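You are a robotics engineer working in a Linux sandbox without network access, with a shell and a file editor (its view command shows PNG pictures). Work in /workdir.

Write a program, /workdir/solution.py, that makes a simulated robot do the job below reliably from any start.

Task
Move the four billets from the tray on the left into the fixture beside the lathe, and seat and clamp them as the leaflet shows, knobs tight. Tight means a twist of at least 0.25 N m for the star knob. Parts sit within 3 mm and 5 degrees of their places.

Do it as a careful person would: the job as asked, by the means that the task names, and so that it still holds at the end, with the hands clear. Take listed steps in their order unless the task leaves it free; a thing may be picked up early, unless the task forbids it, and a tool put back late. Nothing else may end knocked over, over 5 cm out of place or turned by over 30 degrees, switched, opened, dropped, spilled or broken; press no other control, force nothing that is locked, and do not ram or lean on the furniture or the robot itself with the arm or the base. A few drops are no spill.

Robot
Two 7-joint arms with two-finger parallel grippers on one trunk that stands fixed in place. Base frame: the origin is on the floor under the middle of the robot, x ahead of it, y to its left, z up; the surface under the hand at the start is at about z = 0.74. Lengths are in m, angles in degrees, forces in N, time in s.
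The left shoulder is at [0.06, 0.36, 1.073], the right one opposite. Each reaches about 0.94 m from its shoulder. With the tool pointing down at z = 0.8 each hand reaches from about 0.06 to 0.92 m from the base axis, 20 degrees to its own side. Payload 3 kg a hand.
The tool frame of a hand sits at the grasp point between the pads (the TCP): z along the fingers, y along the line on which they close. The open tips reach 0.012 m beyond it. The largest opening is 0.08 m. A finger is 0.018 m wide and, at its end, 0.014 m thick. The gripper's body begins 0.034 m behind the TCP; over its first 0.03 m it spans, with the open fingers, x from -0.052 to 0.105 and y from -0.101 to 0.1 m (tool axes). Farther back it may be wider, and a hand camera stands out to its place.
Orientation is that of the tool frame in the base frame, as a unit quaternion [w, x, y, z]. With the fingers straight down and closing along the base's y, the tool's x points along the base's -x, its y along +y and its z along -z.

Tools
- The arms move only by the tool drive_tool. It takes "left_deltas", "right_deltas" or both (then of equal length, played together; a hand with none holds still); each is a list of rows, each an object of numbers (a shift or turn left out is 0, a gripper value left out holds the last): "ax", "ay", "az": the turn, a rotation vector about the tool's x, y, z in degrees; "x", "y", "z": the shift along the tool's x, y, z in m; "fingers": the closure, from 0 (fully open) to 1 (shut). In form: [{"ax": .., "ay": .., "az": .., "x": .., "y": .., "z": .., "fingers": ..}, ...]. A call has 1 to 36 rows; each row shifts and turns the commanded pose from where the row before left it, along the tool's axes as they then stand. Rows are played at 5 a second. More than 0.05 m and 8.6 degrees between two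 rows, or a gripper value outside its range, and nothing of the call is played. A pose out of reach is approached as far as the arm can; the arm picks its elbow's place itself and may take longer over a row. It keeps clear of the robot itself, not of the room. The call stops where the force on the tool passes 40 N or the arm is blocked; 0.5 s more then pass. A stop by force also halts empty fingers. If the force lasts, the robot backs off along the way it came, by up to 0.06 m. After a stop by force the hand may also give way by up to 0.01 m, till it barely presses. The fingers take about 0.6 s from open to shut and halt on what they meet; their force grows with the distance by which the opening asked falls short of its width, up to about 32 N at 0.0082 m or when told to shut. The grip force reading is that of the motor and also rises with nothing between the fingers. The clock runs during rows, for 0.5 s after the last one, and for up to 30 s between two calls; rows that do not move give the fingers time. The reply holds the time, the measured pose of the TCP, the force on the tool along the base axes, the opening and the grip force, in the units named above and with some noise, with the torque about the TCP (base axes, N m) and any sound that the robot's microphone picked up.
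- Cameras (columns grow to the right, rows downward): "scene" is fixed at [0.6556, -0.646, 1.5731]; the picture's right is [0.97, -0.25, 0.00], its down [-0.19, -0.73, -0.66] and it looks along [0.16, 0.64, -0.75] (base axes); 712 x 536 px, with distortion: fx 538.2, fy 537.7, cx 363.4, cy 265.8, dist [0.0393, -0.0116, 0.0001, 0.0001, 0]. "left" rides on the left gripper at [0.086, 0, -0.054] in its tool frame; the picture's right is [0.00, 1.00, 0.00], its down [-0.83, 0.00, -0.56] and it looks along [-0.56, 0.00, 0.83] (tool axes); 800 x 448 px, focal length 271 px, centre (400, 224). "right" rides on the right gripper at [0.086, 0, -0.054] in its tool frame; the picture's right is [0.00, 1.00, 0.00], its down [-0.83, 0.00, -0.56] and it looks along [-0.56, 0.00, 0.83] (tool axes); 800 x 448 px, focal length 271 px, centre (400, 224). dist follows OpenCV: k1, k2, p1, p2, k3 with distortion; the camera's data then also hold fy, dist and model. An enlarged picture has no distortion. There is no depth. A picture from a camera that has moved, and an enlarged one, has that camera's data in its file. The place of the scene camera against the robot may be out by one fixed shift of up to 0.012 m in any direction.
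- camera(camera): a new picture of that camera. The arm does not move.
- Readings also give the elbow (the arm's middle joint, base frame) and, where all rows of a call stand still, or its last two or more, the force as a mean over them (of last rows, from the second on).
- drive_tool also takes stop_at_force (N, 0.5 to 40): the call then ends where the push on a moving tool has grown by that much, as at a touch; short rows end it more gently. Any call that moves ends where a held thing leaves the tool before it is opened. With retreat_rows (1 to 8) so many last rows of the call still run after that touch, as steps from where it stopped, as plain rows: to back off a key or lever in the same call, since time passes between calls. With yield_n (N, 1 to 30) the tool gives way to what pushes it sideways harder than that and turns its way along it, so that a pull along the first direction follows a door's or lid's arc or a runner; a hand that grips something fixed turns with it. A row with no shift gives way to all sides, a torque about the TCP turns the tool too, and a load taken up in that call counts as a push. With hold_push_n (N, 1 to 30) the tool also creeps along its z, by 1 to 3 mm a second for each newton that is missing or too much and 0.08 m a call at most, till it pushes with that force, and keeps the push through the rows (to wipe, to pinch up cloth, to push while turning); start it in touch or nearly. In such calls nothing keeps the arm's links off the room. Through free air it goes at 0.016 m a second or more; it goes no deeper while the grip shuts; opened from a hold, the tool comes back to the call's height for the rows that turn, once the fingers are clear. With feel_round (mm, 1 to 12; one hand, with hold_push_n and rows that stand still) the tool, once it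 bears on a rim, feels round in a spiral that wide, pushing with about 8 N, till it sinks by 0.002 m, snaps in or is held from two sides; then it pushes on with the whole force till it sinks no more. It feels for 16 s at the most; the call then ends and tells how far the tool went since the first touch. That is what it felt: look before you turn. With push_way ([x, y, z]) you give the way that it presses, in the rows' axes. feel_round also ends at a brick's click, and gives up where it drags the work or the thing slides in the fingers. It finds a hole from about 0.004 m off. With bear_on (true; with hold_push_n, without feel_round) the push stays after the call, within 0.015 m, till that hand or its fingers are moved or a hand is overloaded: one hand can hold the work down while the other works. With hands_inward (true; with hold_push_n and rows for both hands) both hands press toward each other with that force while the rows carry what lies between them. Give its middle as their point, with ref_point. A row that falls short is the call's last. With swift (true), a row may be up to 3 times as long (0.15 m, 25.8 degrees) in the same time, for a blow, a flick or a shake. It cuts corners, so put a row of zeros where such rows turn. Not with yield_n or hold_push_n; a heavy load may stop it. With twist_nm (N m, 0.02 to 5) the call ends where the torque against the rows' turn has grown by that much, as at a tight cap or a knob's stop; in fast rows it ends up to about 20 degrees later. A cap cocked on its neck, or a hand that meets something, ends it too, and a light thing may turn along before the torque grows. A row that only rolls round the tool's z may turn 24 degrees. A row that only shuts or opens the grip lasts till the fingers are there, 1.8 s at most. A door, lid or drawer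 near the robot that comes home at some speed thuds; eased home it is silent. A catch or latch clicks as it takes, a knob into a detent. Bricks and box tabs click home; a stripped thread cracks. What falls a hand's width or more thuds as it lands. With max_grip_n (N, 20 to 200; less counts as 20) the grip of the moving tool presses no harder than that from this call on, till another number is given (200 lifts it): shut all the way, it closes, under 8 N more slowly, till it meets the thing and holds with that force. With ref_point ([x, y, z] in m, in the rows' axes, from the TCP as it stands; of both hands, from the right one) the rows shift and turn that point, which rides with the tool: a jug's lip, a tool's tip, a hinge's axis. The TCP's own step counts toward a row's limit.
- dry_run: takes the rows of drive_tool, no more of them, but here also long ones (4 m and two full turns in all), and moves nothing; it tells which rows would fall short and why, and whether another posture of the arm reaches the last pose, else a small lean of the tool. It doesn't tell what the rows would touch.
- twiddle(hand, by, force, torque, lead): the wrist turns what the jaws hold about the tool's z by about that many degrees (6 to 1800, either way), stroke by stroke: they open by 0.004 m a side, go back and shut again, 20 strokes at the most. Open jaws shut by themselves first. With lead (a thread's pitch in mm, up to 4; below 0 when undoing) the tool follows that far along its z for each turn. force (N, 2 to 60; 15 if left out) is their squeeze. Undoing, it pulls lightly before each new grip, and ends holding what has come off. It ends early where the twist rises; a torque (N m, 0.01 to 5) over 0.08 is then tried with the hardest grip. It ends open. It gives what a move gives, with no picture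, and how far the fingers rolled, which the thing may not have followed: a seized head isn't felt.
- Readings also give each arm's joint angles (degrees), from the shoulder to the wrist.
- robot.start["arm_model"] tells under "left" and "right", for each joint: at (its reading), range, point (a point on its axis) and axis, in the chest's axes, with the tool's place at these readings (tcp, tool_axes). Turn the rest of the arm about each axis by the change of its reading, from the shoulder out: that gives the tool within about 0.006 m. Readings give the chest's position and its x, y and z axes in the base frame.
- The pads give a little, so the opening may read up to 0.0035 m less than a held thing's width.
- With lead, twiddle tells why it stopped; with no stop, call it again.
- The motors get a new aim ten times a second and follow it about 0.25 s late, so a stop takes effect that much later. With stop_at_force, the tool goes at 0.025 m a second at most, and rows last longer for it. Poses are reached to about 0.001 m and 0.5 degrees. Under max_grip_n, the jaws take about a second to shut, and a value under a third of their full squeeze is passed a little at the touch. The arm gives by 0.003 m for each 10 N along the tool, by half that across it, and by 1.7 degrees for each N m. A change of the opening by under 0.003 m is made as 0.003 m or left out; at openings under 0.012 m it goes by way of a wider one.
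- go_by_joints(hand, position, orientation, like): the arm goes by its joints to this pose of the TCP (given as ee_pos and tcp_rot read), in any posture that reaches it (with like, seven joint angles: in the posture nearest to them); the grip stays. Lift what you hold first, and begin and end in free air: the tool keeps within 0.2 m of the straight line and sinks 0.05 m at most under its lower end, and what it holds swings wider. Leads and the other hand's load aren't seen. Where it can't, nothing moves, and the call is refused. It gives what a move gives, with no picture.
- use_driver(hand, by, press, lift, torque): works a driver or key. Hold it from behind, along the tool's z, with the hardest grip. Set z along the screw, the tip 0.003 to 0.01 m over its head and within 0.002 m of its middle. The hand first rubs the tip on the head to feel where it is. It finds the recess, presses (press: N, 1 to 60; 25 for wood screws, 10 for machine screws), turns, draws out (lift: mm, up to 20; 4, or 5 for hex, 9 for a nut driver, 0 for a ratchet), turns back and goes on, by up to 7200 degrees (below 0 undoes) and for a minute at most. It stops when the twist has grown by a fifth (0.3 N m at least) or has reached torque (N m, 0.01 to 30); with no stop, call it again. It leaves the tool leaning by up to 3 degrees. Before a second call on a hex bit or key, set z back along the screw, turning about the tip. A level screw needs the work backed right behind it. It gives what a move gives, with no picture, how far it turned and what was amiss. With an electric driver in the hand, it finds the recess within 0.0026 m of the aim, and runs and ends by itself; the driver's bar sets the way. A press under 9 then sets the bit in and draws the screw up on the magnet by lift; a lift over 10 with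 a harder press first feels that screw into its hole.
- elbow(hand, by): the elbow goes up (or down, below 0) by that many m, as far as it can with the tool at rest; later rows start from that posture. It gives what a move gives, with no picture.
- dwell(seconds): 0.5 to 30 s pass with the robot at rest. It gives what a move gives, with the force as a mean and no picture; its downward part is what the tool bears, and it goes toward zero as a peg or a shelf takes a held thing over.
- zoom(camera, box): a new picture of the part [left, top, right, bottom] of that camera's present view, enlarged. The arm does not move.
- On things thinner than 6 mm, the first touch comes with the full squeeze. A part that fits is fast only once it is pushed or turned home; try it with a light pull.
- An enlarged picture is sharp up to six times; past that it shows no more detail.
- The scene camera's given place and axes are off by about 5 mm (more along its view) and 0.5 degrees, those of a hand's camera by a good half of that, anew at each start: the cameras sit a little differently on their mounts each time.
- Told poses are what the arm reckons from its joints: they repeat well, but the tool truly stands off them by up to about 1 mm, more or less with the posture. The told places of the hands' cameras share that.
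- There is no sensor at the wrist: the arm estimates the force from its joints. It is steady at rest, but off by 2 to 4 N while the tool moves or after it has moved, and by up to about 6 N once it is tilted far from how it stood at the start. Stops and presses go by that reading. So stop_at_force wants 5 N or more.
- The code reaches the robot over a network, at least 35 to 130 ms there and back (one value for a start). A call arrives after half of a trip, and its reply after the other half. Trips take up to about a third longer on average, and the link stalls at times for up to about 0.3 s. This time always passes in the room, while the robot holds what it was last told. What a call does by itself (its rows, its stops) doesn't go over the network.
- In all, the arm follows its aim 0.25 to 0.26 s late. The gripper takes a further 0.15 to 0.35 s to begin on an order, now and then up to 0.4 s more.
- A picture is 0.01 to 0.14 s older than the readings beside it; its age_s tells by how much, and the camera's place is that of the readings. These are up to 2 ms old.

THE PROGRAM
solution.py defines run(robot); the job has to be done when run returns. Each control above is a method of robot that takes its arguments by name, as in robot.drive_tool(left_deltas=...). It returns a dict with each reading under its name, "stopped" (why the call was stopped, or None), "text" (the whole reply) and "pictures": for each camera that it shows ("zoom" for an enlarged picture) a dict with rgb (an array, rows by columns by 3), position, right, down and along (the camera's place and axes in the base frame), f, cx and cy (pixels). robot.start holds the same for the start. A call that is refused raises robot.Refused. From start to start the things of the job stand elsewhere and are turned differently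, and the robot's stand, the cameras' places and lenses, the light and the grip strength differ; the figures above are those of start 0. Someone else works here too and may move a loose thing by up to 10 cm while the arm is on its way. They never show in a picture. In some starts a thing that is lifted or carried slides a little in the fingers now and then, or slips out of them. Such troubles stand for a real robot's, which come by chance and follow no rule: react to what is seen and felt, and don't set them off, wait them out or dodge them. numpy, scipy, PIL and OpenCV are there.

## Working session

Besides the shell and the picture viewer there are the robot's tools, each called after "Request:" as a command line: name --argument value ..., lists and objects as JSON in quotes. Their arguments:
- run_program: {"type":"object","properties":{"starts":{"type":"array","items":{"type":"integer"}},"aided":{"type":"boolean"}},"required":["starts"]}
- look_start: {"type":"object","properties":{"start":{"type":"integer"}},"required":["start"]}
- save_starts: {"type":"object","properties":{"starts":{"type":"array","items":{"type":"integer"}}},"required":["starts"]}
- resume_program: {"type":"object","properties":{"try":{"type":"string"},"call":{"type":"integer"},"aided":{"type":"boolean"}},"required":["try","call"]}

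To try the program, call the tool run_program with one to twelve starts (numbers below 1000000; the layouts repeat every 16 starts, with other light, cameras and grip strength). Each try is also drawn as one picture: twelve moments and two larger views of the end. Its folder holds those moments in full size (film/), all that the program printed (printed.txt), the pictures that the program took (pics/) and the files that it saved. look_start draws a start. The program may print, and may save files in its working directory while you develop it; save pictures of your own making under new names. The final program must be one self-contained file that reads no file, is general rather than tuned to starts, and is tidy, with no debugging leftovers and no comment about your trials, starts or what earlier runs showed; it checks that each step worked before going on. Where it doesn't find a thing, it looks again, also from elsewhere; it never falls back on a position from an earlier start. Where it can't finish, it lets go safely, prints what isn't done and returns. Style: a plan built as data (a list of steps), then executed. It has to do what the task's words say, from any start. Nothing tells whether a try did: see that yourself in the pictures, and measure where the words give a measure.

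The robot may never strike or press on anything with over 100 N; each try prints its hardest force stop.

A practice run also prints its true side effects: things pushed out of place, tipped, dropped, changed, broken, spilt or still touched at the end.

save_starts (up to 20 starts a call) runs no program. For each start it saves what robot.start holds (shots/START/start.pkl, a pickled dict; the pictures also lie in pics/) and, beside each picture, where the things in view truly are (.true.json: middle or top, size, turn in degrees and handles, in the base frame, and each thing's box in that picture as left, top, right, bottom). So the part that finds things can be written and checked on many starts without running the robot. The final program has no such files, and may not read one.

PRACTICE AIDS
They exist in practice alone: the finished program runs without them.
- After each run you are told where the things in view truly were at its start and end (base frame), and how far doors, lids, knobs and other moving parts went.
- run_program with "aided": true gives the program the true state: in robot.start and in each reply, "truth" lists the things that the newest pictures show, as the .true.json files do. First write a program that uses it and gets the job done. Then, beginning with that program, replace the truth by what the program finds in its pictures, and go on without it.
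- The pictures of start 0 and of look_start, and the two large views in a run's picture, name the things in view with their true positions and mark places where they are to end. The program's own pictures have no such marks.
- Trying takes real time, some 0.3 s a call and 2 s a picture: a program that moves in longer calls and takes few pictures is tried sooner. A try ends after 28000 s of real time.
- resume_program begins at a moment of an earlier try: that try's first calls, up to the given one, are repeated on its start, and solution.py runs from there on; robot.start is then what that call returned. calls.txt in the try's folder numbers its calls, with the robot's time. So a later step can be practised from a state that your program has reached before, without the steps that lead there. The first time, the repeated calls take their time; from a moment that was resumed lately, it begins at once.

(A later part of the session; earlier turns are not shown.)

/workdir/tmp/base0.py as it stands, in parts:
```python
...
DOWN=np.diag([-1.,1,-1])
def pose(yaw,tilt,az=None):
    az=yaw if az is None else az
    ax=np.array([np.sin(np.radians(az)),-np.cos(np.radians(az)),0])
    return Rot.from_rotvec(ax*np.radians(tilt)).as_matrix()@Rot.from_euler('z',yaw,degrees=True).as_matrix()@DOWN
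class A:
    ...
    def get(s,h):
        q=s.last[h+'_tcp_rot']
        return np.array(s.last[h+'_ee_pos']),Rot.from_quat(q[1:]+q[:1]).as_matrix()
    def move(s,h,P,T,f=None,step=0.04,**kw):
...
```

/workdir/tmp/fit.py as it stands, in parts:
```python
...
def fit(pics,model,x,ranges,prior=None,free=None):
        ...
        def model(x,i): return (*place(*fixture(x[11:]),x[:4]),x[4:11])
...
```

View /workdir/tmp/a.png

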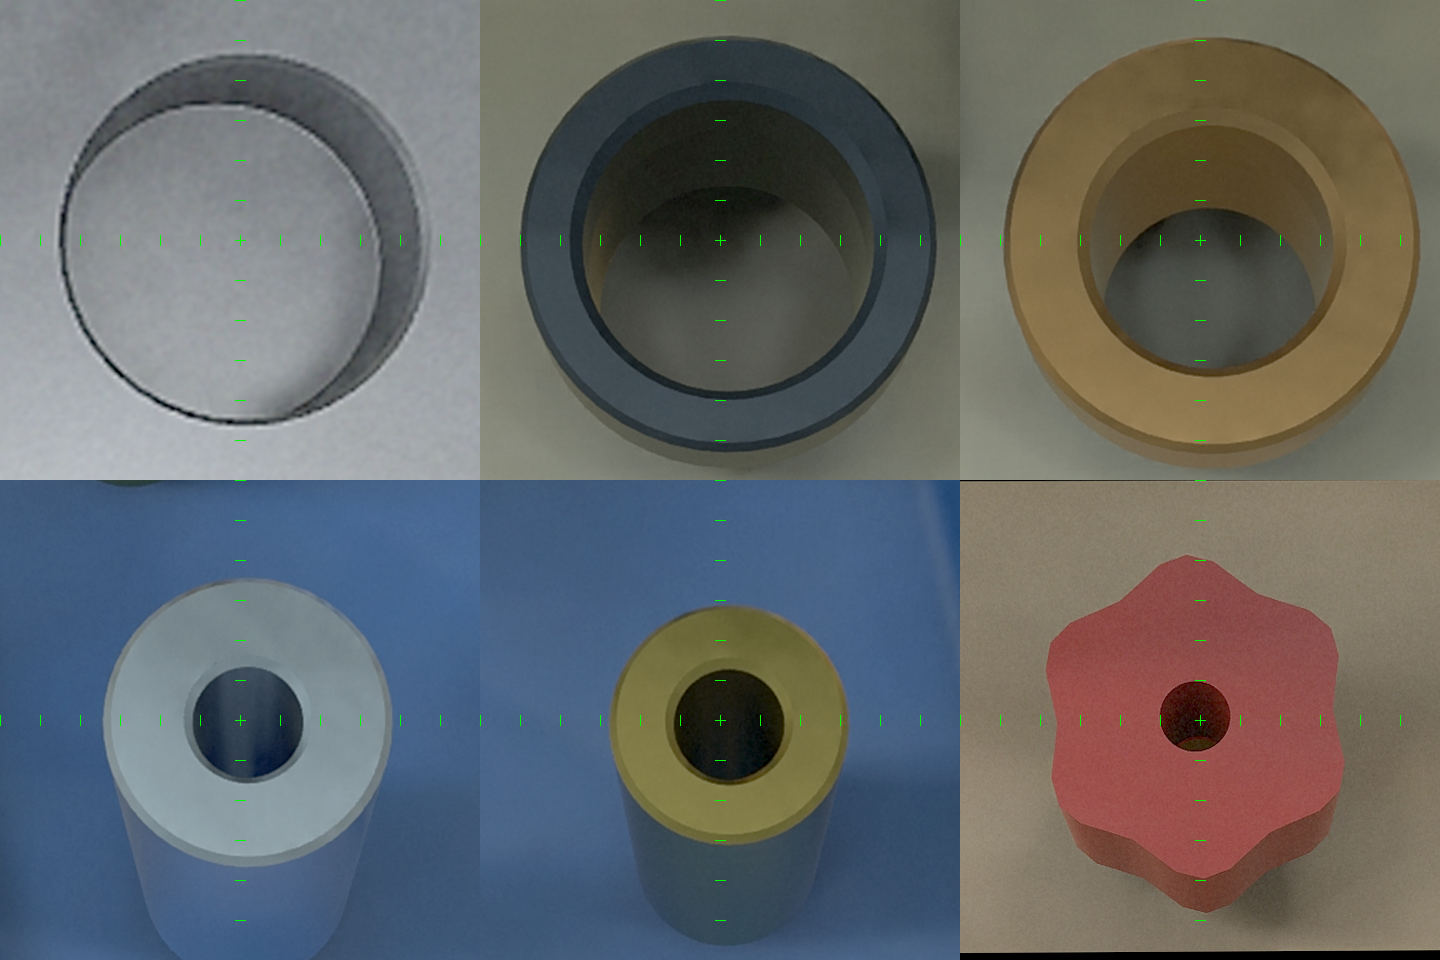

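```bash
cd /workdir
cp tmp/base0.py solution.py; cat >> solution.py <<'EOF'
def run(robot):
    a=A(robot)
    a.move('right',[0.5,-0.45,1.05],pose(0,0))
    a.move('left',[0.75,0.05,0.95],pose(0,15),0.35)
    stud=np.array([0.780,-0.0003,0.8535])
    for yaw,tilt,az,x,y in ((0,20,0,.828,0),(0,24,0,.828,0),(0,28,0,.828,0),(0,24,0,.828,.04),(0,28,0,.828,.04),(0,28,0,.835,.07),
                            (-90,15,0,None,0),(-180,20,0,.828,0),(-180,20,0,.828,.03),(-180,28,0,.828,.03)):
        T=pose(yaw,tilt,az)
        if x is None:
            a.move('left',[0.75,0.05,0.95],T); continue
        a.move('left',[x,y,0.90],T)
        a.move('left',[x,y,0.785],T,step=0.01,stop_at_force=5)
        p,R=a.get('left')
        print('   STUD in tool',np.round(R.T@(stud-p)*1000,1),'z',p[2],a.last['left_moment'])
        a.move('left',[x,y,0.90],T)
EOF
```

```text
(no output)
```

Request:
run_program --starts '[0]'

```text
start 0: the program ran to its end; ended at 73 s after 30 calls; force stops 0; side effects: none; picture: runs/006_start0/film.png
truly, at the start (base frame, m): black seat bush middle [0.667, 0.09, 0.754], turned -76.0 degrees; long aluminium billet middle [0.754, 0.39, 0.781], turned -77.0 degrees; black seat bush middle [0.815, 0.157, 0.754], turned -118.0 degrees; long aluminium billet middle [0.858, 0.326, 0.781], turned -77.0 degrees; strap clamp middle [0.82, -0.298, 0.759], turned -77.0 degrees; bronze seat bush middle [0.721, 0.197, 0.754], turned -86.0 degrees; short brass billet middle [0.774, 0.306, 0.775], turned -77.0 degrees; bronze seat bush middle [0.917, 0.168, 0.754], turned -96.0 degrees; short brass billet middle [0.838, 0.41, 0.775], turned -77.0 degrees; strap clamp middle [0.836, -0.367, 0.759], turned -77.0 degrees; star knob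 middle [0.63, -0.232, 0.753], turned -57.0 degrees; star knob middle [0.765, -0.219, 0.753], turned -89.0 degrees; blue billet tray middle [0.806, 0.358, 0.75], turned -77.0 degrees; strap rest middle [0.828, -0.333, 0.748], turned -77.0 degrees
truly, at the end (base frame, m): black seat bush middle [0.667, 0.09, 0.754], turned -76.0 degrees; long aluminium billet middle [0.754, 0.39, 0.781], turned -77.0 degrees; black seat bush middle [0.815, 0.157, 0.754], turned -118.0 degrees; long aluminium billet middle [0.858, 0.326, 0.781], turned -77.0 degrees; strap clamp middle [0.82, -0.298, 0.759], turned -77.0 degrees; bronze seat bush middle [0.721, 0.197, 0.754], turned -86.0 degrees; short brass billet middle [0.774, 0.306, 0.775], turned -77.0 degrees; bronze seat bush middle [0.917, 0.168, 0.754], turned -96.0 degrees; short brass billet middle [0.838, 0.41, 0.775], turned -77.0 degrees; strap clamp middle [0.836, -0.367, 0.759], turned -77.0 degrees; star knob middle [0.63, -0.232, 0.753], turned -57.0 degrees; star knob middle [0.765, -0.219, 0.753], turned -89.0 degrees; billet fixture leaflet middle [1.126, 0.07, 0.873], turned -83.0 degrees; blue billet tray middle [0.806, 0.358, 0.75], turned -77.0 degrees; strap rest middle [0.828, -0.333, 0.748], turned -77.0 degrees
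33.7] [-1.8, -0.9, -1.6] [] 41.1
left to [0.835 0.07  0.785] err [0.1 0.7 9.1] [-0.25  0.46  0.06] stopped in row 12 (left hand): the force on the tool changed by as much as was asked; the commanded pose now lies on the row's line, as far along as the tool got [24.0, 63.6, -4.7, 68.5, -15.2, 23.1, 35.6] [2.0, -1.2, 0.4] [] 46.4
   STUD in tool [ 21.6 -71.2 -77.9] z 0.7941 [0.11, 0.12, 0.37]
left to [0.835 0.07  0.9  ] err [-0.3  0.3 -1.1] [ 0.22 -0.02  0.06] None [24.4, 51.6, -4.3, 74.2, -14.8, 29.1, 33.8] [-1.8, -0.9, -0.3] [] 47.6
left to [0.75 0.05 0.95] err [-0.6 -0.4  0.2] [ 0.1  -0.03 -0.15] None [10.2, 39.0, 19.0, 85.6, -25.5, 45.7, -50.2] [-1.8, -0.4, 0.0] [] 50.6
left to [0.828 0.    0.9  ] err [ 0.1 -0.3 -0.2] [ 0.    0.08 -0.  ] None [13.1, 65.1, 27.2, 50.6, -40.5, 53.6, -137.9] [-0.9, 0.9, 0.7] [] 53.8
left to [0.828 0.    0.785] err [ 0.3 -0.1 39.9] [-0.02  0.08  0.11] stopped in row 9 (left hand): the force on the tool changed by as much as was asked; the commanded pose now lies on the row's line, as far along as the tool got [14.7, 72.7, 24.9, 46.9, -41.3, 49.0, -137.1] [-0.5, -0.7, 0.6] [] 57.8
   STUD in tool [-35.7   0.1 -43.3] z 0.8249 [0.21, -0.14, -0.01]
left to [0.828 0.    0.9  ] err [ 0.1  0.2 -0.4] [-0.04 -0.15  0.23] None [13.3, 64.6, 26.3, 51.4, -39.9, 52.8, -137.6] [-0.5, -0.5, -0.1] [] 58.7
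left to [0.828 0.03  0.9  ] err [-1.  -2.1  1.1] [ 0.04 -0.15 -0.23] None [9.3, 60.3, 26.6, 59.4, -40.1, 49.5, -137.8] [-1.4, 0.1, 0.5] [] 59.5
left to [0.828 0.03  0.785] err [ 0.9  2.2 -0.3] [ 0.15 -0.04 -0.21] None [11.8, 72.8, 22.9, 52.6, -41.8, 42.8, -137.0] [-0.6, -0.1, 0.3] [] 64.8
   STUD in tool [-22.2  32.5 -81.4] z 0.7847 [0.12, -0.12, -0.02]
left to [0.828 0.03  0.9  ] err [ 0.1  0.4 -0.9] [-0.27 -0.04  0.19] None [9.6, 60.3, 25.8, 59.3, -39.0, 49.1, -137.9] [-0.4, 0.2, -0.2] [] 65.9
left to [0.828 0.03  0.9  ] err [-0.1  0.2  0.6] [-0.08  0.12  0.33] None [10.2, 56.3, 21.5, 67.7, -45.3, 38.4, -129.8] [-0.6, -0.8, 0.9] [] 66.7
left to [0.828 0.03  0.785] err [ 1.2  0.7 21.4] [-0.11  0.34 -0.03] stopped in row 11 (left hand): the force on the tool changed by as much as was asked; the commanded pose now lies on the row's line, as far along as the tool got [12.4, 66.6, 18.2, 62.2, -47.3, 33.2, -128.1] [-0.3, -0.6, 1.0] [] 71.5
   STUD in tool [-21.7  31.1 -64.5] z 0.8064 [0.15, 0.07, 0.02]
left to [0.828 0.03  0.9  ] err [-1.8 -1.1  0.1] [ 0.28 -0.24 -0.17] None [10.7, 55.9, 20.7, 68.3, -45.3, 37.7, -129.7] [-1.3, 0.2, 0.1] [] 72.8
```

```bash
cd /workdir; grep -B1 STUD runs/006_start0/printed.txt | cut -c1-110 | grep -v "^--"
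```

```text
left to [0.828 0.    0.785] err [0.8 0.5 0.1] [-0.04 -0.28  0.23] None [25.7, 75.4, 1.0, 44.3, -14.5, 42.8, 35
   STUD in tool [ 22.1  -0.7 -81.1] z 0.7851 [0.39, -0.02, 0.02]
left to [0.828 0.    0.785] err [ 1.1  0.6 11.9] [ 0.16  0.46 -0.2 ] stopped in row 12 (left hand): the force 
   STUD in tool [ 22.4  -0.9 -71.5] z 0.7969 [0.26, 0.22, -0.19]
left to [0.828 0.    0.785] err [ 1.   0.3 23.1] [-0.06  0.23  0.22] stopped in row 11 (left hand): the force 
   STUD in tool [ 22.2  -0.5 -63. ] z 0.8081 [0.24, 0.2, -0.14]
left to [0.828 0.04  0.785] err [2.6 0.1 7.6] [0.26 0.35 0.41] stopped in row 12 (left hand): the force on the
   STUD in tool [ 22.1 -39.8 -76.4] z 0.7926 [0.09, 0.17, 0.14]
left to [0.828 0.04  0.785] err [ 0.4  0.7 23.2] [-0.14  0.23  0.08] stopped in row 11 (left hand): the force 
   STUD in tool [ 21.8 -41.  -62.6] z 0.8082 [0.11, 0.13, -0.03]
left to [0.835 0.07  0.785] err [0.1 0.7 9.1] [-0.25  0.46  0.06] stopped in row 12 (left hand): the force on 
   STUD in tool [ 21.6 -71.2 -77.9] z 0.7941 [0.11, 0.12, 0.37]
left to [0.828 0.    0.785] err [ 0.3 -0.1 39.9] [-0.02  0.08  0.11] stopped in row 9 (left hand): the force o
   STUD in tool [-35.7   0.1 -43.3] z 0.8249 [0.21, -0.14, -0.01]
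left to [0.828 0.03  0.785] err [ 0.9  2.2 -0.3] [ 0.15 -0.04 -0.21] None [11.8, 72.8, 22.9, 52.6, -41.8, 42.8
   STUD in tool [-22.2  32.5 -81.4] z 0.7847 [0.12, -0.12, -0.02]
left to [0.828 0.03  0.785] err [ 1.2  0.7 21.4] [-0.11  0.34 -0.03] stopped in row 11 (left hand): the force 
   STUD in tool [-21.7  31.1 -64.5] z 0.8064 [0.15, 0.07, 0.02]
```

```bash
cd /workdir
cp tmp/base0.py solution.py; cat >> solution.py <<'EOF'
def run(robot):
    a=A(robot)
    a.move('right',[0.7,-0.25,0.95],pose(0,0))
    P=np.array([0.7,-0.25,0.95]); rng=np.random.default_rng(0)
    def rep(tag):
        p,R=a.get('right'); print(tag,np.round((p-P)*1000,1),np.round(np.degrees(Rot.from_matrix(R@DOWN.T).as_rotvec()),2),a.last['right_contact_force'],a.last['time'])
    for i in range(12):
        d=rng.uniform(-.02,.02,3); P=P+DOWN@d
        a.last=robot.drive_tool(right_deltas=[dict(x=d[0],y=d[1],z=d[2])]); rep('step')
    for i in range(3):
        a.last=robot.drive_tool(right_deltas=[dict(x=0)]); rep('zero')
    for i in range(2):
        a.last=robot.dwell(seconds=0.5); rep('dwell')
    for i in range(8):
        d=np.array([0.0003,0,0]); P=P+DOWN@d
        a.last=robot.drive_tool(right_deltas=[dict(x=d[0],y=d[1],z=d[2])]); rep('tiny')
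    for i in range(8):
        d=np.array([0.0,0,0.004]); P=P+DOWN@d
        a.last=robot.drive_tool(right_deltas=[dict(x=d[0],y=d[1],z=d[2])],stop_at_force=10); rep('down')
    print(robot.dry_run(right_deltas=[dict(x=-0.1),dict(x=-0.15)]))
    print(robot.dry_run(right_deltas=[dict(x=-0.05,ay=30)]))
    r=robot.twiddle(hand='right',by=200,lead=1.25); print(r['text'],r['stopped'],r.keys())
EOF
```

```text
(no output)
```

Request:
run_program --starts '[0]'

```text
start 0: the program ran to its end; ended at 33 s after 37 calls; force stops 0; side effects: none; picture: runs/007_start0/film.png
truly, at the start (base frame, m): black seat bush middle [0.667, 0.09, 0.754], turned -76.0 degrees; long aluminium billet middle [0.754, 0.39, 0.781], turned -77.0 degrees; black seat bush middle [0.815, 0.157, 0.754], turned -118.0 degrees; long aluminium billet middle [0.858, 0.326, 0.781], turned -77.0 degrees; strap clamp middle [0.82, -0.298, 0.759], turned -77.0 degrees; bronze seat bush middle [0.721, 0.197, 0.754], turned -86.0 degrees; short brass billet middle [0.774, 0.306, 0.775], turned -77.0 degrees; bronze seat bush middle [0.917, 0.168, 0.754], turned -96.0 degrees; short brass billet middle [0.838, 0.41, 0.775], turned -77.0 degrees; strap clamp middle [0.836, -0.367, 0.759], turned -77.0 degrees; star knob middle [0.63, -0.232, 0.753], turned -57.0 degrees; star knob middle [0.765, -0.219, 0.753], turned -89.0 degrees; blue billet tray middle [0.806, 0.358, 0.75], turned -77.0 degrees; strap rest middle [0.828, -0.333, 0.748], turned -77.0 degrees
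truly, at the end (base frame, m): black seat bush middle [0.667, 0.09, 0.754], turned -76.0 degrees; long aluminium billet middle [0.754, 0.39, 0.781], turned -77.0 degrees; black seat bush middle [0.815, 0.157, 0.754], turned -118.0 degrees; long aluminium billet middle [0.858, 0.326, 0.781], turned -77.0 degrees; strap clamp middle [0.82, -0.298, 0.759], turned -77.0 degrees; bronze seat bush middle [0.721, 0.197, 0.754], turned -86.0 degrees; short brass billet middle [0.774, 0.306, 0.775], turned -77.0 degrees; bronze seat bush middle [0.917, 0.168, 0.754], turned -96.0 degrees; short brass billet middle [0.838, 0.41, 0.775], turned -77.0 degrees; strap clamp middle [0.836, -0.367, 0.759], turned -77.0 degrees; star knob middle [0.63, -0.232, 0.753], turned -57.0 degrees; star knob middle [0.765, -0.219, 0.753], turned -89.0 degrees; strap rest middle [0.828, -0.333, 0.748], turned -77.0 degrees; blue billet tray middle [0.806, 0.358, 0.75], turned -77.0 degrees
-0.1  0.1] [0. 0. 0.] [0.4, -2.4, -0.9] 19.0
tiny [ 0.4 -0.1  0.1] [0. 0. 0.] [0.3, -2.4, -0.8] 19.7
tiny [-0.2  0.2 -0. ] [0. 0. 0.] [0.4, -2.8, -0.4] 20.5
tiny [ 0.   0.1 -0.1] [0. 0. 0.] [0.4, -2.8, -0.3] 21.2
tiny [ 0.3  0.1 -0.1] [0. 0. 0.] [0.3, -2.9, -0.4] 22.0
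down [ 0.4  0.3 -0. ] [0. 0. 0.] [0.5, -1.6, 0.2] 22.8
down [-0.4  0.3  0.1] [0. 0. 0.] [-0.1, -1.3, 0.5] 23.6
down [ 0.  0. -0.] [0.   0.11 0.  ] [0.2, -2.2, 0.2] 24.4
down [ 0.1  0.  -0.2] [0. 0. 0.] [-0.1, -2.2, 1.4] 25.1
down [ 0.1 -0.1 -0.3] [0. 0. 0.] [-1.1, -1.8, 0.1] 25.9
down [-0.1  0.  -0.2] [0.   0.11 0.  ] [-0.2, -1.4, 0.1] 26.6
down [-0.2 -0.2 -0. ] [0.   0.11 0.  ] [-0.5, -1.2, 0.0] 27.4
down [-0.1  0.1 -0. ] [0. 0. 0.] [-0.9, -1.2, -0.4] 28.2
{'stopped': None, 'text': 'right hand would fall short: row 2 (row 2: the arm is stretched; short by 0.069 m and 0.0 degrees; no clear posture reaches the last pose from here)', 'right hand would fall short': 'row 2 (row 2: the arm is stretched; short by 0.069 m and 0.0 degrees; no clear posture reaches the last pose from here)', 'pictures': {}}
{'stopped': None, 'text': 'every row is in reach', 'every row is in reach': '', 'pictures': {}}
time: 33.0
left_ee_pos: [0.6003, 0.2426, 1.1118]
left_tcp_rot: [0.0, 0.0, 1.0, 0.0]
left_contact_force: [-0.7, -0.3, 0.2]
left_mean force: [-0.6, -0.21, 0.24]
left_moment: [0.16, -0.08, 0.05]
left_grip_width: 0.0799
left_grasp_force: 0.1
left_joint angles: [8.6, -0.7, 3.6, 113.3, 0.0, 67.4, 12.2]
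left_elbow: [0.137, 0.3432, 1.3901]
right_ee_pos: [0.6711, -0.2259, 0.9364]
right_tcp_rot: [0.0, 0.0, 1.0, 0.0]
right_contact_force: [-0.9, -1.2, -0.4]
right_mean force: [-0.89, -1.13, -0.38]
right_moment: [0.1, 0.06, 0.24]
right_grip_width: 0.0
right_grasp_force: 0.0
right_joint angles: [8.6, 22.1, 4.0, 109.3, -2.0, 48.7, 13.7]
right_elbow: [0.2518, -0.3251, 1.3351]
chest position: [-0.0001, 0.0, 1.073]
chest axes: [[1.0, 0.0, 0.0], [0.0, 1.0, 0.0], [0.0, 0.0, 1.0]]
fingers rolled: 0.0
strokes: 0
stopped: the jaws are shut, and hold nothing the jaws are shut, and hold nothing dict_keys(['stopped', 'text', 'time', 'left_ee_pos', 'left_tcp_rot', 'left_contact_force', 'left_mean force', 'left_moment', 'left_grip_width', 'left_grasp_force', 'left_joint angles', 'left_elbow', 'right_ee_pos', 'right_tcp_rot', 'right_contact_force', 'right_mean force', 'right_moment', 'right_grip_width', 'right_grasp_force', 'right_joint angles', 'right_elbow', 'chest position', 'chest axes', 'fingers rolled', 'strokes', 'pictures'])
```

```bash
cd /workdir; head -36 runs/007_start0/printed.txt | cut -c1-300
```

```text
right to [ 0.7  -0.25  0.95] err [0.  0.2 0.9] [0.   0.23 0.  ] None [6.7, 24.7, 3.4, 102.7, -1.7, 52.8, 10.8] [0.4, -0.4, -0.6] [] 1.6
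step [-0.2 -0.1 -0.3] [0. 0. 0.] [0.8, -0.5, -1.9] 2.5
step [ 0.2 -0.3  0.1] [-0.11  0.11  0.  ] [-0.7, -0.2, -1.2] 3.2
step [-0.5 -0.3  0.6] [0. 0. 0.] [0.3, -2.7, -1.4] 4.0
step [0.1 0.3 0.5] [0. 0. 0.] [-0.3, -1.8, -0.5] 4.9
step [0.  0.5 0.3] [0. 0. 0.] [-1.7, -1.3, 0.1] 5.8
step [-0.4 -0.1 -0.4] [0.   0.11 0.  ] [-0.9, -0.9, -1.6] 6.8
step [-0.1 -0.4 -0.1] [0.   0.11 0.  ] [-1.0, -1.1, -0.2] 7.5
step [-0.5 -0.1  0.8] [ 0.    0.   -0.11] [1.1, -0.1, -0.2] 8.3
step [ 0.  -0.5  0.1] [0. 0. 0.] [0.2, -0.9, 0.8] 9.1
step [-0.6  0.1  0.3] [ 0.   -0.11  0.  ] [-0.5, -2.1, -0.2] 9.8
step [-0.2 -0.6  0.4] [0. 0. 0.] [-0.2, -0.6, 0.8] 10.7
step [-0.2 -0.3 -0.1] [0. 0. 0.] [1.4, -2.6, -1.3] 11.5
zero [ 0.  -0.3  0.2] [0. 0. 0.] [1.1, -2.2, -1.1] 12.3
zero [ 0.  -0.3  0.2] [0. 0. 0.] [1.0, -2.2, -1.2] 13.0
zero [ 0.  -0.3  0.2] [0. 0. 0.] [1.0, -2.2, -1.1] 13.8
dwell [ 0.  -0.3  0.2] [0. 0. 0.] [1.0, -2.2, -1.0] 14.8
dwell [ 0.  -0.3  0.2] [0. 0. 0.] [1.0, -2.2, -1.1] 15.9
tiny [ 0.3 -0.3  0.2] [0. 0. 0.] [1.0, -2.2, -1.1] 16.7
tiny [ 0.6 -0.3  0.2] [0. 0. 0.] [1.0, -2.2, -1.1] 17.4
tiny [-0.2  0.   0.2] [0. 0. 0.] [0.3, -2.4, -0.7] 18.2
tiny [ 0.1 -0.1  0.1] [0. 0. 0.] [0.4, -2.4, -0.9] 19.0
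tiny [ 0.4 -0.1  0.1] [0. 0. 0.] [0.3, -2.4, -0.8] 19.7
tiny [-0.2  0.2 -0. ] [0. 0. 0.] [0.4, -2.8, -0.4] 20.5
tiny [ 0.   0.1 -0.1] [0. 0. 0.] [0.4, -2.8, -0.3] 21.2
tiny [ 0.3  0.1 -0.1] [0. 0. 0.] [0.3, -2.9, -0.4] 22.0
down [ 0.4  0.3 -0. ] [0. 0. 0.] [0.5, -1.6, 0.2] 22.8
down [-0.4  0.3  0.1] [0. 0. 0.] [-0.1, -1.3, 0.5] 23.6
down [ 0.  0. -0.] [0.   0.11 0.  ] [0.2, -2.2, 0.2] 24.4
down [ 0.1  0.  -0.2] [0. 0. 0.] [-0.1, -2.2, 1.4] 25.1
down [ 0.1 -0.1 -0.3] [0. 0. 0.] [-1.1, -1.8, 0.1] 25.9
down [-0.1  0.  -0.2] [0.   0.11 0.  ] [-0.2, -1.4, 0.1] 26.6
down [-0.2 -0.2 -0. ] [0.   0.11 0.  ] [-0.5, -1.2, 0.0] 27.4
down [-0.1  0.1 -0. ] [0. 0. 0.] [-0.9, -1.2, -0.4] 28.2
{'stopped': None, 'text': 'right hand would fall short: row 2 (row 2: the arm is stretched; short by 0.069 m and 0.0 degrees; no clear posture reaches the last pose from here)', 'right hand would fall short': 'row 2 (row 2: the arm is stretched; short by 0.069 m and 0.0 degrees; no clear posture rea
{'stopped': None, 'text': 'every row is in reach', 'every row is in reach': '', 'pictures': {}}
```

```bash
cd /workdir; mkdir -p src
cat > src/a_core.py <<'EOF'
import itertools
from dataclasses import dataclass, field

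import cv2
import numpy as np
from scipy.optimize import least_squares
from scipy.spatial.transform import Rotation


# ---------------------------------------------------------------- frames

def frame(position=(0, 0, 0), heading=0.0, tilt=0.0, roll=0.0):
    """A pose as a 4 x 4 matrix. A positive tilt swings the frame's underside ahead."""
    pose = np.eye(4)
    pose[:3, :3] = Rotation.from_euler("ZYX", [heading, -tilt, roll], degrees=True).as_matrix()
    pose[:3, 3] = position
    return pose


def angles(pose):
    """Heading, tilt and roll of a pose."""
    return Rotation.from_matrix(pose[:3, :3]).as_euler("ZYX", degrees=True) * [1, -1, 1]


def nudge(step):
    """The small motion given by three shifts and a rotation vector."""
    pose = np.eye(4)
    pose[:3, :3] = Rotation.from_rotvec(step[3:6]).as_matrix()
    pose[:3, 3] = step[:3]
    return pose


def shifted(pose, shift):
    moved = pose.copy()
    moved[:3, 3] += shift
    return moved


def raised(pose, by):
    return shifted(pose, (0, 0, by))


def apply(pose, points):
    return np.asarray(points) @ pose[:3, :3].T + pose[:3, 3]


def inverse(pose):
    return np.linalg.inv(pose)


def apart(a, b):
    """Level distance between two poses."""
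    return float(np.linalg.norm(a[:2, 3] - b[:2, 3]))


def lean(pose):
    """Degrees by which a pose is off upright."""
    return float(np.degrees(np.arccos(np.clip(pose[2, 2], -1, 1))))


def wrapped(angle, period=360.0):
    return (angle + period / 2) % period - period / 2


def ring(radius, z=0.0, count=24):
    turn = np.arange(count) * 2 * np.pi / count
    return np.c_[radius * np.cos(turn), radius * np.sin(turn), np.full(count, z)]


def grid(length, width, z, spacing):
    xs = np.linspace(-length / 2, length / 2, int(length / spacing) + 2)
    ys = np.linspace(-width / 2, width / 2, int(width / spacing) + 2)
    return np.array([(x, y, z) for x in xs for y in ys])


class Trouble(Exception):
    """An attempt did not work; the scene has to be looked at again."""

EOF
cat > src/c_arm.py <<'EOF'

# ---------------------------------------------------------------- arms
# Hand poses use the tool frame turned over: z runs up the wrist and the camera looks along x.

FLIP = np.diag([-1.0, 1.0, -1.0, 1.0])
OPENING = 0.08
WRIST_BACK, WRIST_ASIDE, ARM_LENGTH = 0.207, 0.088, 0.7193

HAND_BOXES = [  # x, y and z ranges
    ((-0.0185, 0.0185), (-0.103, 0.103), (0.035, 0.115)),  # body
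    ((-0.032, 0.032), (-0.032, 0.032), (0.094, 0.115)),  # flange
    ((-0.060, 0.060), (-0.085, 0.085), (0.112, 0.200)),  # last link
    ((0.018, 0.053), (-0.017, 0.017), (0.046, 0.084)),  # box opposite the camera
    ((-0.060, -0.030), (-0.007, 0.007), (0.079, 0.102)),  # camera stalk
    ((-0.090, -0.060), (-0.007, 0.007), (0.068, 0.092)),
    ((-0.112, -0.075), (-0.014, 0.014), (0.049, 0.085)),  # camera
]
FINGER_BOXES = [  # y counts outward from the pad's face
    ((-0.0095, 0.0095), (0.000, 0.015), (-0.0108, 0.009)),
    ((-0.0105, 0.0105), (0.004, 0.022), (0.009, 0.018)),
    ((-0.0110, 0.0110), (0.008, 0.027), (0.018, 0.036)),
]


def finger_boxes(opening):
    return [(x, sorted(side * (opening / 2 + edge) for edge in y), z)
            for x, y, z in FINGER_BOXES for side in (1, -1)]


def box_corners(boxes):
    return np.array([list(itertools.product(*box)) for box in boxes])


def box_distance(boxes, pose, spheres):
    """Least distance between boxes, given in a pose, and spheres (x, y, z, radius)."""
    boxes = np.asarray(boxes)
    local = (spheres[:, :3] - pose[:3, 3]) @ pose[:3, :3]
    outside = np.maximum(np.maximum(boxes[:, :, 0] - local[:, None], local[:, None] - boxes[:, :, 1]), 0)
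    return float((np.sqrt((outside ** 2).sum(2).min(1)) - spheres[:, 3]).min(initial=1.0))


class Arm:
    """Moves one arm through absolute hand poses."""

    def __init__(self, robot, name):
        self.robot, self.name = robot, name
        self.side = 1 if name == "left" else -1
        self.reading = robot.start
        self.model = robot.start["arm_model"][name]
        self.chest = np.array(robot.start["chest position"])
        self.shoulder = self.chest + self.model["point"][1]
        self.pose = self.measured()
        self.rest = frame(self.shoulder + (0.42, 0.08 * self.side, -0.03))

    def read(self, what):
        return self.reading[f"{self.name}_{what}"]

    def measured(self):
        w, x, y, z = self.read("tcp_rot")
        pose = np.eye(4)
        pose[:3, :3] = Rotation.from_quat([x, y, z, w]).as_matrix()
        pose[:3, 3] = self.read("ee_pos")
        return pose @ FLIP

    def wrist(self, pose):
        """Where the wrist is when the arm reaches for a pose as directly as it can."""
        up = pose[:3, 2]
        behind = pose[:3, 3] + WRIST_BACK * up
        aside = behind - self.shoulder
        aside -= (aside @ up) * up
        return behind - WRIST_ASIDE * aside / np.linalg.norm(aside)

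    def slack(self, pose):
        """The reach that is left at a pose."""
        return ARM_LENGTH - np.linalg.norm(self.wrist(pose) - self.shoulder)

    def twist(self, pose):
        """Degrees between the last joint at this pose and the middle of its range."""
        ahead = pose[:3, 3] - self.shoulder
        middle = np.degrees(np.arctan2(ahead[1], ahead[0])) + self.side * np.mean(self.model["range"][6])
        return wrapped(angles(pose)[0] - middle)

    def line(self, start, goal, shift, turn=8.0):
        """Poses from start to goal, so far apart at most, turning the way that the wrist allows."""
        first, last = angles(start), angles(goal)
        swing = self.twist(goal) - self.twist(start)
        last[0] = first[0] + swing + wrapped(last[0] - first[0] - swing)
        way = goal[:3, 3] - start[:3, 3]
        count = int(np.ceil(max(np.linalg.norm(way) / shift, np.linalg.norm(last - first) / turn, 1e-6)))
        return [frame(start[:3, 3] + way * k / count, *(first + (last - first) * k / count))
                for k in range(1, count + 1)]

    def rows(self, poses):
        rows = []
        for before, after in zip([self.pose] + poses, poses):
            step = FLIP @ inverse(before) @ after @ FLIP
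            turn = Rotation.from_matrix(step[:3, :3]).as_rotvec(degrees=True)
            rows.append(dict(zip(("x", "y", "z", "ax", "ay", "az"), map(float, [*step[:3, 3], *turn]))))
        return rows

    def drive(self, rows, **options):
        self.reading = self.robot.drive_tool(**{f"{self.name}_deltas": rows}, **options)
        return self.reading["stopped"]

    def follow(self, poses, **options):
        """Plays the poses; tells why the arm stopped short, if it did."""
        for first in range(0, len(poses), 36):
            batch = poses[first:first + 36]
            stopped = self.drive(self.rows(batch), **options)
            reached = self.measured()
            if stopped or np.linalg.norm(reached[:3, 3] - batch[-1][:3, 3]) > 0.005:
                self.pose = reached
                return stopped or "fell short"
            self.pose = batch[-1]
        return None

    def travel(self, corners, speed):
        """Goes through free air from corner to corner, easing off at each."""
        poses, before = [], self.pose
        for corner in corners:
            if not np.allclose(before, corner, atol=1e-5):
                leg = self.line(before, corner, speed / 5)
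                poses += leg[:-1] + self.line(([before] + leg)[-2], corner, speed / 10, 4.0) + [corner]
                before = corner
        stopped = self.follow(poses)
        if stopped:
            raise Trouble(f"the {self.name} arm did not get there: {stopped}")

    def settle(self, goal):
        """Takes up a nearby pose as exactly as the arm can."""
        for _ in range(3):
            self.travel([goal], 0.02)
            miss = inverse(self.pose) @ self.measured()
            turn = Rotation.from_matrix(miss[:3, :3]).as_rotvec()
            if np.linalg.norm(miss[:3, 3]) < 0.0005 and np.linalg.norm(turn) < np.radians(0.35):
                return
            self.pose = self.pose @ nudge(0.7 * np.r_[miss[:3, 3], turn])

    def feel(self, goal, force):
        """Goes slowly toward a pose until it meets this force; tells whether it did."""
        return self.follow(self.line(self.pose, goal, 0.004), stop_at_force=force) is not None

    def set_fingers(self, opening):
        closure = float(np.clip(1 - opening / OPENING, 0, 1))
        self.drive([{"fingers": closure}, {"fingers": closure}])
        return self.read("grip_width")

EOF
cat > tmp/exp1.py <<'EOF'
import pickle
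KINDS={ # length,width,height,grip depth
 'black seat bush':(.052,.052,.028,0.0),'bronze seat bush':(.052,.052,.028,0.0),
 'long aluminium billet':(.036,.036,.075,.008),'short brass billet':(.03,.03,.062,.008),
 'strap clamp':(.128,.024,.021,.005),'star knob':(.04,.037,.027,.006)}
LOG=[]
def snap(robot,arm,tag,box=None):
    r=robot.camera(camera=arm.name) if box is None else robot.zoom(camera=arm.name,box=box)
    p=list(r['pictures'].values())[0]
    LOG.append(dict(tag=tag,hand=arm.name,pic=p,pose=arm.measured(),truth=r.get('truth'),width=arm.read('grip_width'),q=arm.read('joint angles')))
    return r.get('truth')
def show(arm,tag):
    m=arm.measured(); print(f"  {tag}: {np.round(m[:3,3]*1000,1)} {np.round(angles(m),1)} w {arm.read('grip_width')} F {arm.read('contact_force')} M {arm.read('moment')} q {arm.read('joint angles')} t {arm.reading['time']} {(arm.reading['stopped'] or '')[:60]}")
def hop(arm,goal,z,speed=0.2):
    a=raised(arm.pose,max(0,z-arm.pose[2,3])); b=raised(goal,max(0,z-goal[2,3]))
    arm.travel([a,b,goal],speed)
def carry(robot,arm,name,xy,top,tilt,h0,to,entry,seated,h1,force=12):
    L,W,H,depth=KINDS[name]; print(name,xy,'->',to)
    g=frame((*xy,top-depth),h0,tilt)
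    arm.set_fingers(W+0.016)
    hop(arm,raised(g,0.05),0.91); snap(robot,arm,'pre '+name)
    print('  slack',arm.slack(g)); arm.feel(g,10); show(arm,'down')
    arm.set_fingers(0); show(arm,'grip')
    hover=frame((*to,entry+H+0.008-depth),h1,tilt)
    hop(arm,hover,0.87+H,0.12); arm.settle(hover); show(arm,'hover')
    t=snap(robot,arm,'held '+name,[200,224,600,448])
    print('  truth',[(x['centre'],x['tilt'],x['yaw']) for x in t if x['name']==name])
    goal=frame((*to,seated-depth),h1,tilt); print('  slack',arm.slack(goal))
    arm.feel(goal,force); show(arm,'in')
    if name=='star knob': return
    arm.set_fingers(W+0.008); show(arm,'open')
    arm.travel([raised(arm.pose,0.9-arm.pose[2,3])],0.08)
    t=snap(robot,arm,'after '+name)
    print('  truth',[(x['centre'],x['foot_top_z'],x['tilt']) for x in t if x['name']==name])
def run(robot):
    L,R=Arm(robot,'left'),Arm(robot,'right')
    try:
        R.travel([R.rest],0.2)
        carry(robot,L,'black seat bush',(.815,.157),.768,19,-10,(.828,0),.770,.786,0)
        carry(robot,L,'black seat bush',(.667,.09),.768,12,-20,(.732,0),.770,.781,0)
        carry(robot,L,'bronze seat bush',(.917,.168),.768,-34,167,(.732,-.1),.770,.784,160)
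        hop(L,L.rest,0.95)
        carry(robot,R,'bronze seat bush',(.721,.197),.768,24,35,(.66,.1),.740,.768,35)
        carry(robot,R,'bronze seat bush',(.66,.1),.768,8,35,(.828,-.1),.770,.781,0)
        hop(R,R.rest,0.95)
        carry(robot,L,'long aluminium billet',(.858,.326),.819,18,0,(.828,0),.780,.82,0)
        carry(robot,L,'long aluminium billet',(.754,.39),.819,0,0,(.732,0),.780,.82,0)
        carry(robot,L,'short brass billet',(.774,.306),.806,0,0,(.66,.1),.740,.80,0)
        carry(robot,L,'short brass billet',(.838,.41),.806,8,0,(.732,-.1),.780,.81,-20)
        hop(L,L.rest,0.95)
        carry(robot,R,'short brass billet',(.66,.1),.802,8,35,(.828,-.1),.780,.81,0)
        carry(robot,R,'strap clamp',(.82,-.298),.770,8,13,(.78,0),.846,.83,0)
        carry(robot,R,'strap clamp',(.836,-.367),.770,0,13,(.78,-.1),.834,.82,0)
        carry(robot,R,'star knob',(.63,-.232),.767,0,3,(.78,-.1),.841,.85,0,6)
    finally:
        pickle.dump(LOG,open('log.pkl','wb'))
EOF
cat src/a_core.py src/c_arm.py tmp/exp1.py > solution.py
```

```text
(no output)
```

Request:
run_program --starts '[0]' --aided true

```text
start 0: the program crashed; ended at 50 s after 27 calls; force stops 0; side effects: none; picture: runs/008_start0/film.png
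truly, at the start (base frame, m): black seat bush middle [0.667, 0.09, 0.754], turned -76.0 degrees; long aluminium billet middle [0.754, 0.39, 0.781], turned -77.0 degrees; black seat bush middle [0.815, 0.157, 0.754], turned -118.0 degrees; long aluminium billet middle [0.858, 0.326, 0.781], turned -77.0 degrees; strap clamp middle [0.82, -0.298, 0.759], turned -77.0 degrees; bronze seat bush middle [0.721, 0.197, 0.754], turned -86.0 degrees; short brass billet middle [0.774, 0.306, 0.775], turned -77.0 degrees; bronze seat bush middle [0.917, 0.168, 0.754], turned -96.0 degrees; short brass billet middle [0.838, 0.41, 0.775], turned -77.0 degrees; strap clamp middle [0.836, -0.367, 0.759], turned -77.0 degrees; star knob middle [0.63, -0.232, 0.753], turned -57.0 degrees; star knob middle [0.765, -0.219, 0.753], turned -89.0 degrees; blue billet tray middle [0.806, 0.358, 0.75], turned -77.0 degrees; strap rest middle [0.828, -0.333, 0.748], turned -77.0 degrees
truly, at the end (base frame, m): black seat bush middle [0.732, 0.0, 0.766], turned -58.0 degrees; long aluminium billet middle [0.754, 0.39, 0.781], turned -77.0 degrees; black seat bush middle [0.826, 0.0, 0.778], turned -108.0 degrees; long aluminium billet middle [0.858, 0.326, 0.781], turned -77.0 degrees; strap clamp middle [0.82, -0.298, 0.759], turned -77.0 degrees; bronze seat bush middle [0.721, 0.197, 0.754], turned -86.0 degrees; short brass billet middle [0.774, 0.306, 0.775], turned -77.0 degrees; bronze seat bush middle [0.917, 0.168, 0.754], turned -96.0 degrees; short brass billet middle [0.838, 0.41, 0.775], turned -77.0 degrees; strap clamp middle [0.836, -0.367, 0.759], turned -77.0 degrees; star knob middle [0.63, -0.232, 0.753], turned -57.0 degrees; star knob middle [0.765, -0.219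, 0.753], turned -89.0 degrees; billet fixture leaflet middle [1.126, 0.07, 0.873], turned -83.0 degrees; blue billet tray middle [0.806, 0.358, 0.75], turned -77.0 degrees; strap rest middle [0.828, -0.333, 0.748], turned -77.0 degrees
5e+02] [ 0.1 19.2 -0. ] w 0.0514 F [-1.8, -0.6, 1.0] M [0.27, 0.05, 0.1] q [27.5, 74.6, -2.7, 43.9, -8.6, 44.8, 32.5] t 21.5 stopped in row 6 (left hand): the force on the tool changed 
  open: [ 8.282e+02 -2.000e-01  7.965e+02] [ 0.1 19.2 -0. ] w 0.0596 F [-0.2, -0.9, 1.5] M [0.27, 0.03, 0.08] q [27.5, 74.5, -2.7, 43.9, -8.6, 44.8, 32.5] t 22.9 
  truth [([0.667, 0.09, 0.754], [0.74, 0.768], 0), ([0.826, 0.0, 0.778], [0.758, 0.798], 11)]
black seat bush (0.667, 0.09) -> (0.732, 0)
  slack 0.1704315547011419
  down: [666.9  90.7 768. ] [-20.2  11.8  -0. ] w 0.0673 F [-1.1, 0.0, 0.1] M [0.12, -0.15, -0.01] q [20.1, 43.2, 3.4, 107.6, -9.3, 17.7, 10.7] t 33.3 
  grip: [666.9  90.6 768.1] [-20.2  11.8   0.1] w 0.0507 F [-0.7, 0.4, 0.1] M [0.14, -0.12, -0.05] q [20.2, 43.2, 3.3, 107.6, -9.3, 17.7, 10.8] t 35.2 
  hover: [7.322e+02 2.000e-01 8.061e+02] [-0.2 12.   0. ] w 0.0507 F [-1.3, -0.4, -1.0] M [0.17, -0.23, -0.02] q [29.7, 53.2, -1.2, 80.0, -8.2, 36.6, 35.1] t 40.0 
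  truth [([0.733, 0.0, 0.792], 0, -56.0), ([0.826, 0.0, 0.778], 11, -108.0)]
  slack 0.07244194507141277
  in: [ 7.320e+02 -3.000e-01  7.952e+02] [-0.1 12.2  0.1] w 0.0507 F [-2.7, -0.3, -0.7] M [0.19, -0.12, 0.03] q [29.9, 54.4, -1.4, 79.7, -8.3, 35.6, 35.5] t 41.8 stopped in row 6 (left hand): the force on the tool changed 
  open: [ 7.323e+02 -3.000e-01  7.965e+02] [-0.1 11.9  0.1] w 0.0599 F [-1.7, 0.4, 0.4] M [0.05, -0.21, -0.05] q [29.8, 54.4, -1.2, 79.3, -8.2, 36.2, 35.3] t 43.2 
  truth [([0.732, 0.0, 0.766], [0.752, 0.78], 0), ([0.826, 0.0, 0.778], [0.758, 0.798], 11)]
bronze seat bush (0.917, 0.168) -> (0.732, -0.1)
Traceback (most recent call last):
  File "solution.py", line 266, in run
    carry(robot,L,'bronze seat bush',(.917,.168),.768,-34,167,(.732,-.1),.770,.784,160)
    ~~~~~^^^^^^^^^^^^^^^^^^^^^^^^^^^^^^^^^^^^^^^^^^^^^^^^^^^^^^^^^^^^^^^^^^^^^^^^^^^^^^
  File "solution.py", line 246, in carry
    hop(arm,raised(g,0.05),0.91); snap(robot,arm,'pre '+name)
    ~~~^^^^^^^^^^^^^^^^^^^^^^^^^
  File "solution.py", line 241, in hop
    arm.travel([a,b,goal],speed)
    ~~~~~~~~~~^^^^^^^^^^^^^^^^^^
  File "solution.py", line 205, in travel
    raise Trouble(f"the {self.name} arm did not get there: {stopped}")
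<run_path>.Trouble: the left arm did not get there: fell short
```

```bash
cd /workdir; grep -v "grip:\|open:" runs/008_start0/printed.txt | sed 's/ M \[[^]]*\]//' | cut -c1-210 | head -75
```

```text
black seat bush (0.815, 0.157) -> (0.828, 0)
  slack 0.07289337334180057
  down: [814.3 157.2 768.2] [-9.7 18.8 -0.2] w 0.0681 F [-1.2, 0.4, 1.8] q [13.1, 58.9, 2.3, 79.2, -7.9, 23.3, 10.9] t 10.7 
  hover: [8.281e+02 2.000e-01 8.066e+02] [-0.1 19.1 -0.1] w 0.0514 F [-0.3, -0.2, -1.0] q [27.4, 72.8, -2.5, 45.6, -8.6, 44.8, 32.2] t 19.7 
  truth [([0.667, 0.09, 0.754], 0, -76.0), ([0.829, 0.0, 0.792], 0, -109.0)]
  slack 0.006187150784368045
  in: [ 8.282e+02 -2.000e-01  7.965e+02] [ 0.1 19.2 -0. ] w 0.0514 F [-1.8, -0.6, 1.0] q [27.5, 74.6, -2.7, 43.9, -8.6, 44.8, 32.5] t 21.5 stopped in row 6 (left hand): the force on the tool changed 
  truth [([0.667, 0.09, 0.754], [0.74, 0.768], 0), ([0.826, 0.0, 0.778], [0.758, 0.798], 11)]
black seat bush (0.667, 0.09) -> (0.732, 0)
  slack 0.1704315547011419
  down: [666.9  90.7 768. ] [-20.2  11.8  -0. ] w 0.0673 F [-1.1, 0.0, 0.1] q [20.1, 43.2, 3.4, 107.6, -9.3, 17.7, 10.7] t 33.3 
  hover: [7.322e+02 2.000e-01 8.061e+02] [-0.2 12.   0. ] w 0.0507 F [-1.3, -0.4, -1.0] q [29.7, 53.2, -1.2, 80.0, -8.2, 36.6, 35.1] t 40.0 
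  truth [([0.733, 0.0, 0.792], 0, -56.0), ([0.826, 0.0, 0.778], 11, -108.0)]
  slack 0.07244194507141277
  in: [ 7.320e+02 -3.000e-01  7.952e+02] [-0.1 12.2  0.1] w 0.0507 F [-2.7, -0.3, -0.7] q [29.9, 54.4, -1.4, 79.7, -8.3, 35.6, 35.5] t 41.8 stopped in row 6 (left hand): the force on the tool changed 
  truth [([0.732, 0.0, 0.766], [0.752, 0.78], 0), ([0.826, 0.0, 0.778], [0.758, 0.798], 11)]
bronze seat bush (0.917, 0.168) -> (0.732, -0.1)
Traceback (most recent call last):
  File "solution.py", line 266, in run
    carry(robot,L,'bronze seat bush',(.917,.168),.768,-34,167,(.732,-.1),.770,.784,160)
    ~~~~~^^^^^^^^^^^^^^^^^^^^^^^^^^^^^^^^^^^^^^^^^^^^^^^^^^^^^^^^^^^^^^^^^^^^^^^^^^^^^^
  File "solution.py", line 246, in carry
    hop(arm,raised(g,0.05),0.91); snap(robot,arm,'pre '+name)
    ~~~^^^^^^^^^^^^^^^^^^^^^^^^^
  File "solution.py", line 241, in hop
    arm.travel([a,b,goal],speed)
    ~~~~~~~~~~^^^^^^^^^^^^^^^^^^
  File "solution.py", line 205, in travel
    raise Trouble(f"the {self.name} arm did not get there: {stopped}")
<run_path>.Trouble: the left arm did not get there: fell short
```

```bash
cd /workdir; sed -n '1,/^def carry/p' tmp/exp1.py | head -n -1 > tmp/exp_base.py; sed -i '1i import numpy as np; np.set_printoptions(suppress=True,linewidth=200)' tmp/exp_base.py; cat > tmp/exp2.py <<'EOF'
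def run(robot):
    L,R=Arm(robot,'left'),Arm(robot,'right')
    R.travel([R.rest],0.2)
    arm=L
    g=frame((.815,.157,.768),-10,19)
    arm.set_fingers(0.068); hop(arm,raised(g,0.05),0.91); arm.feel(g,10); arm.set_fingers(0)
    hover=frame((.8275,0,.802),0,19)
    hop(arm,hover,0.90,0.12); arm.settle(hover)
    def where():
        t=robot.zoom(camera='left',box=[390,300,410,312])['truth']
        return [(x['centre'],x['tilt']) for x in t if x['name']=='black seat bush' and x['centre'][1]<0.05 and x['centre'][0]>.8]
    print(where())
    for mode in ('stop25','yield1','yield3','push'):
        for off in ((0,0),(0,.001),(0,-.0018),(.0015,0),(-.0015,0),(0,.003)):
            h=shifted(hover,(*off,0)); arm.settle(h); t0=arm.reading['time']
            goal=raised(h,-0.013)
            if mode=='stop25': arm.feel(goal,25)
            elif mode=='yield1': arm.follow(arm.line(arm.pose,goal,0.002),stop_at_force=20,yield_n=1)
            elif mode=='yield3': arm.follow(arm.line(arm.pose,goal,0.002),stop_at_force=20,yield_n=3)
            else:
                if arm.feel(goal,6):
                    way=list((FLIP@inverse(arm.pose))[:3,:3]@[0,0,-1])
                    arm.drive([{}]*3,hold_push_n=8,feel_round=4,push_way=way)
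                    print('   ',arm.reading['text'].split('chest axes')[1].split('\n')[1:])
            m=arm.measured(); print(mode,off,np.round((m[:3,3]-hover[:3,3])*1000,1),np.round(angles(m),1),arm.read('contact_force'),round(arm.reading['time']-t0,1),(arm.reading['stopped'] or '')[30:70])
            if mode!='stop25': arm.pose=m
            arm.follow(arm.line(arm.pose,raised(arm.pose,0.803-arm.pose[2,3]),0.004))
        arm.settle(hover); print(where())
EOF
cat src/a_core.py src/c_arm.py tmp/exp_base.py tmp/exp2.py > solution.py
```

```text
(no output)
```

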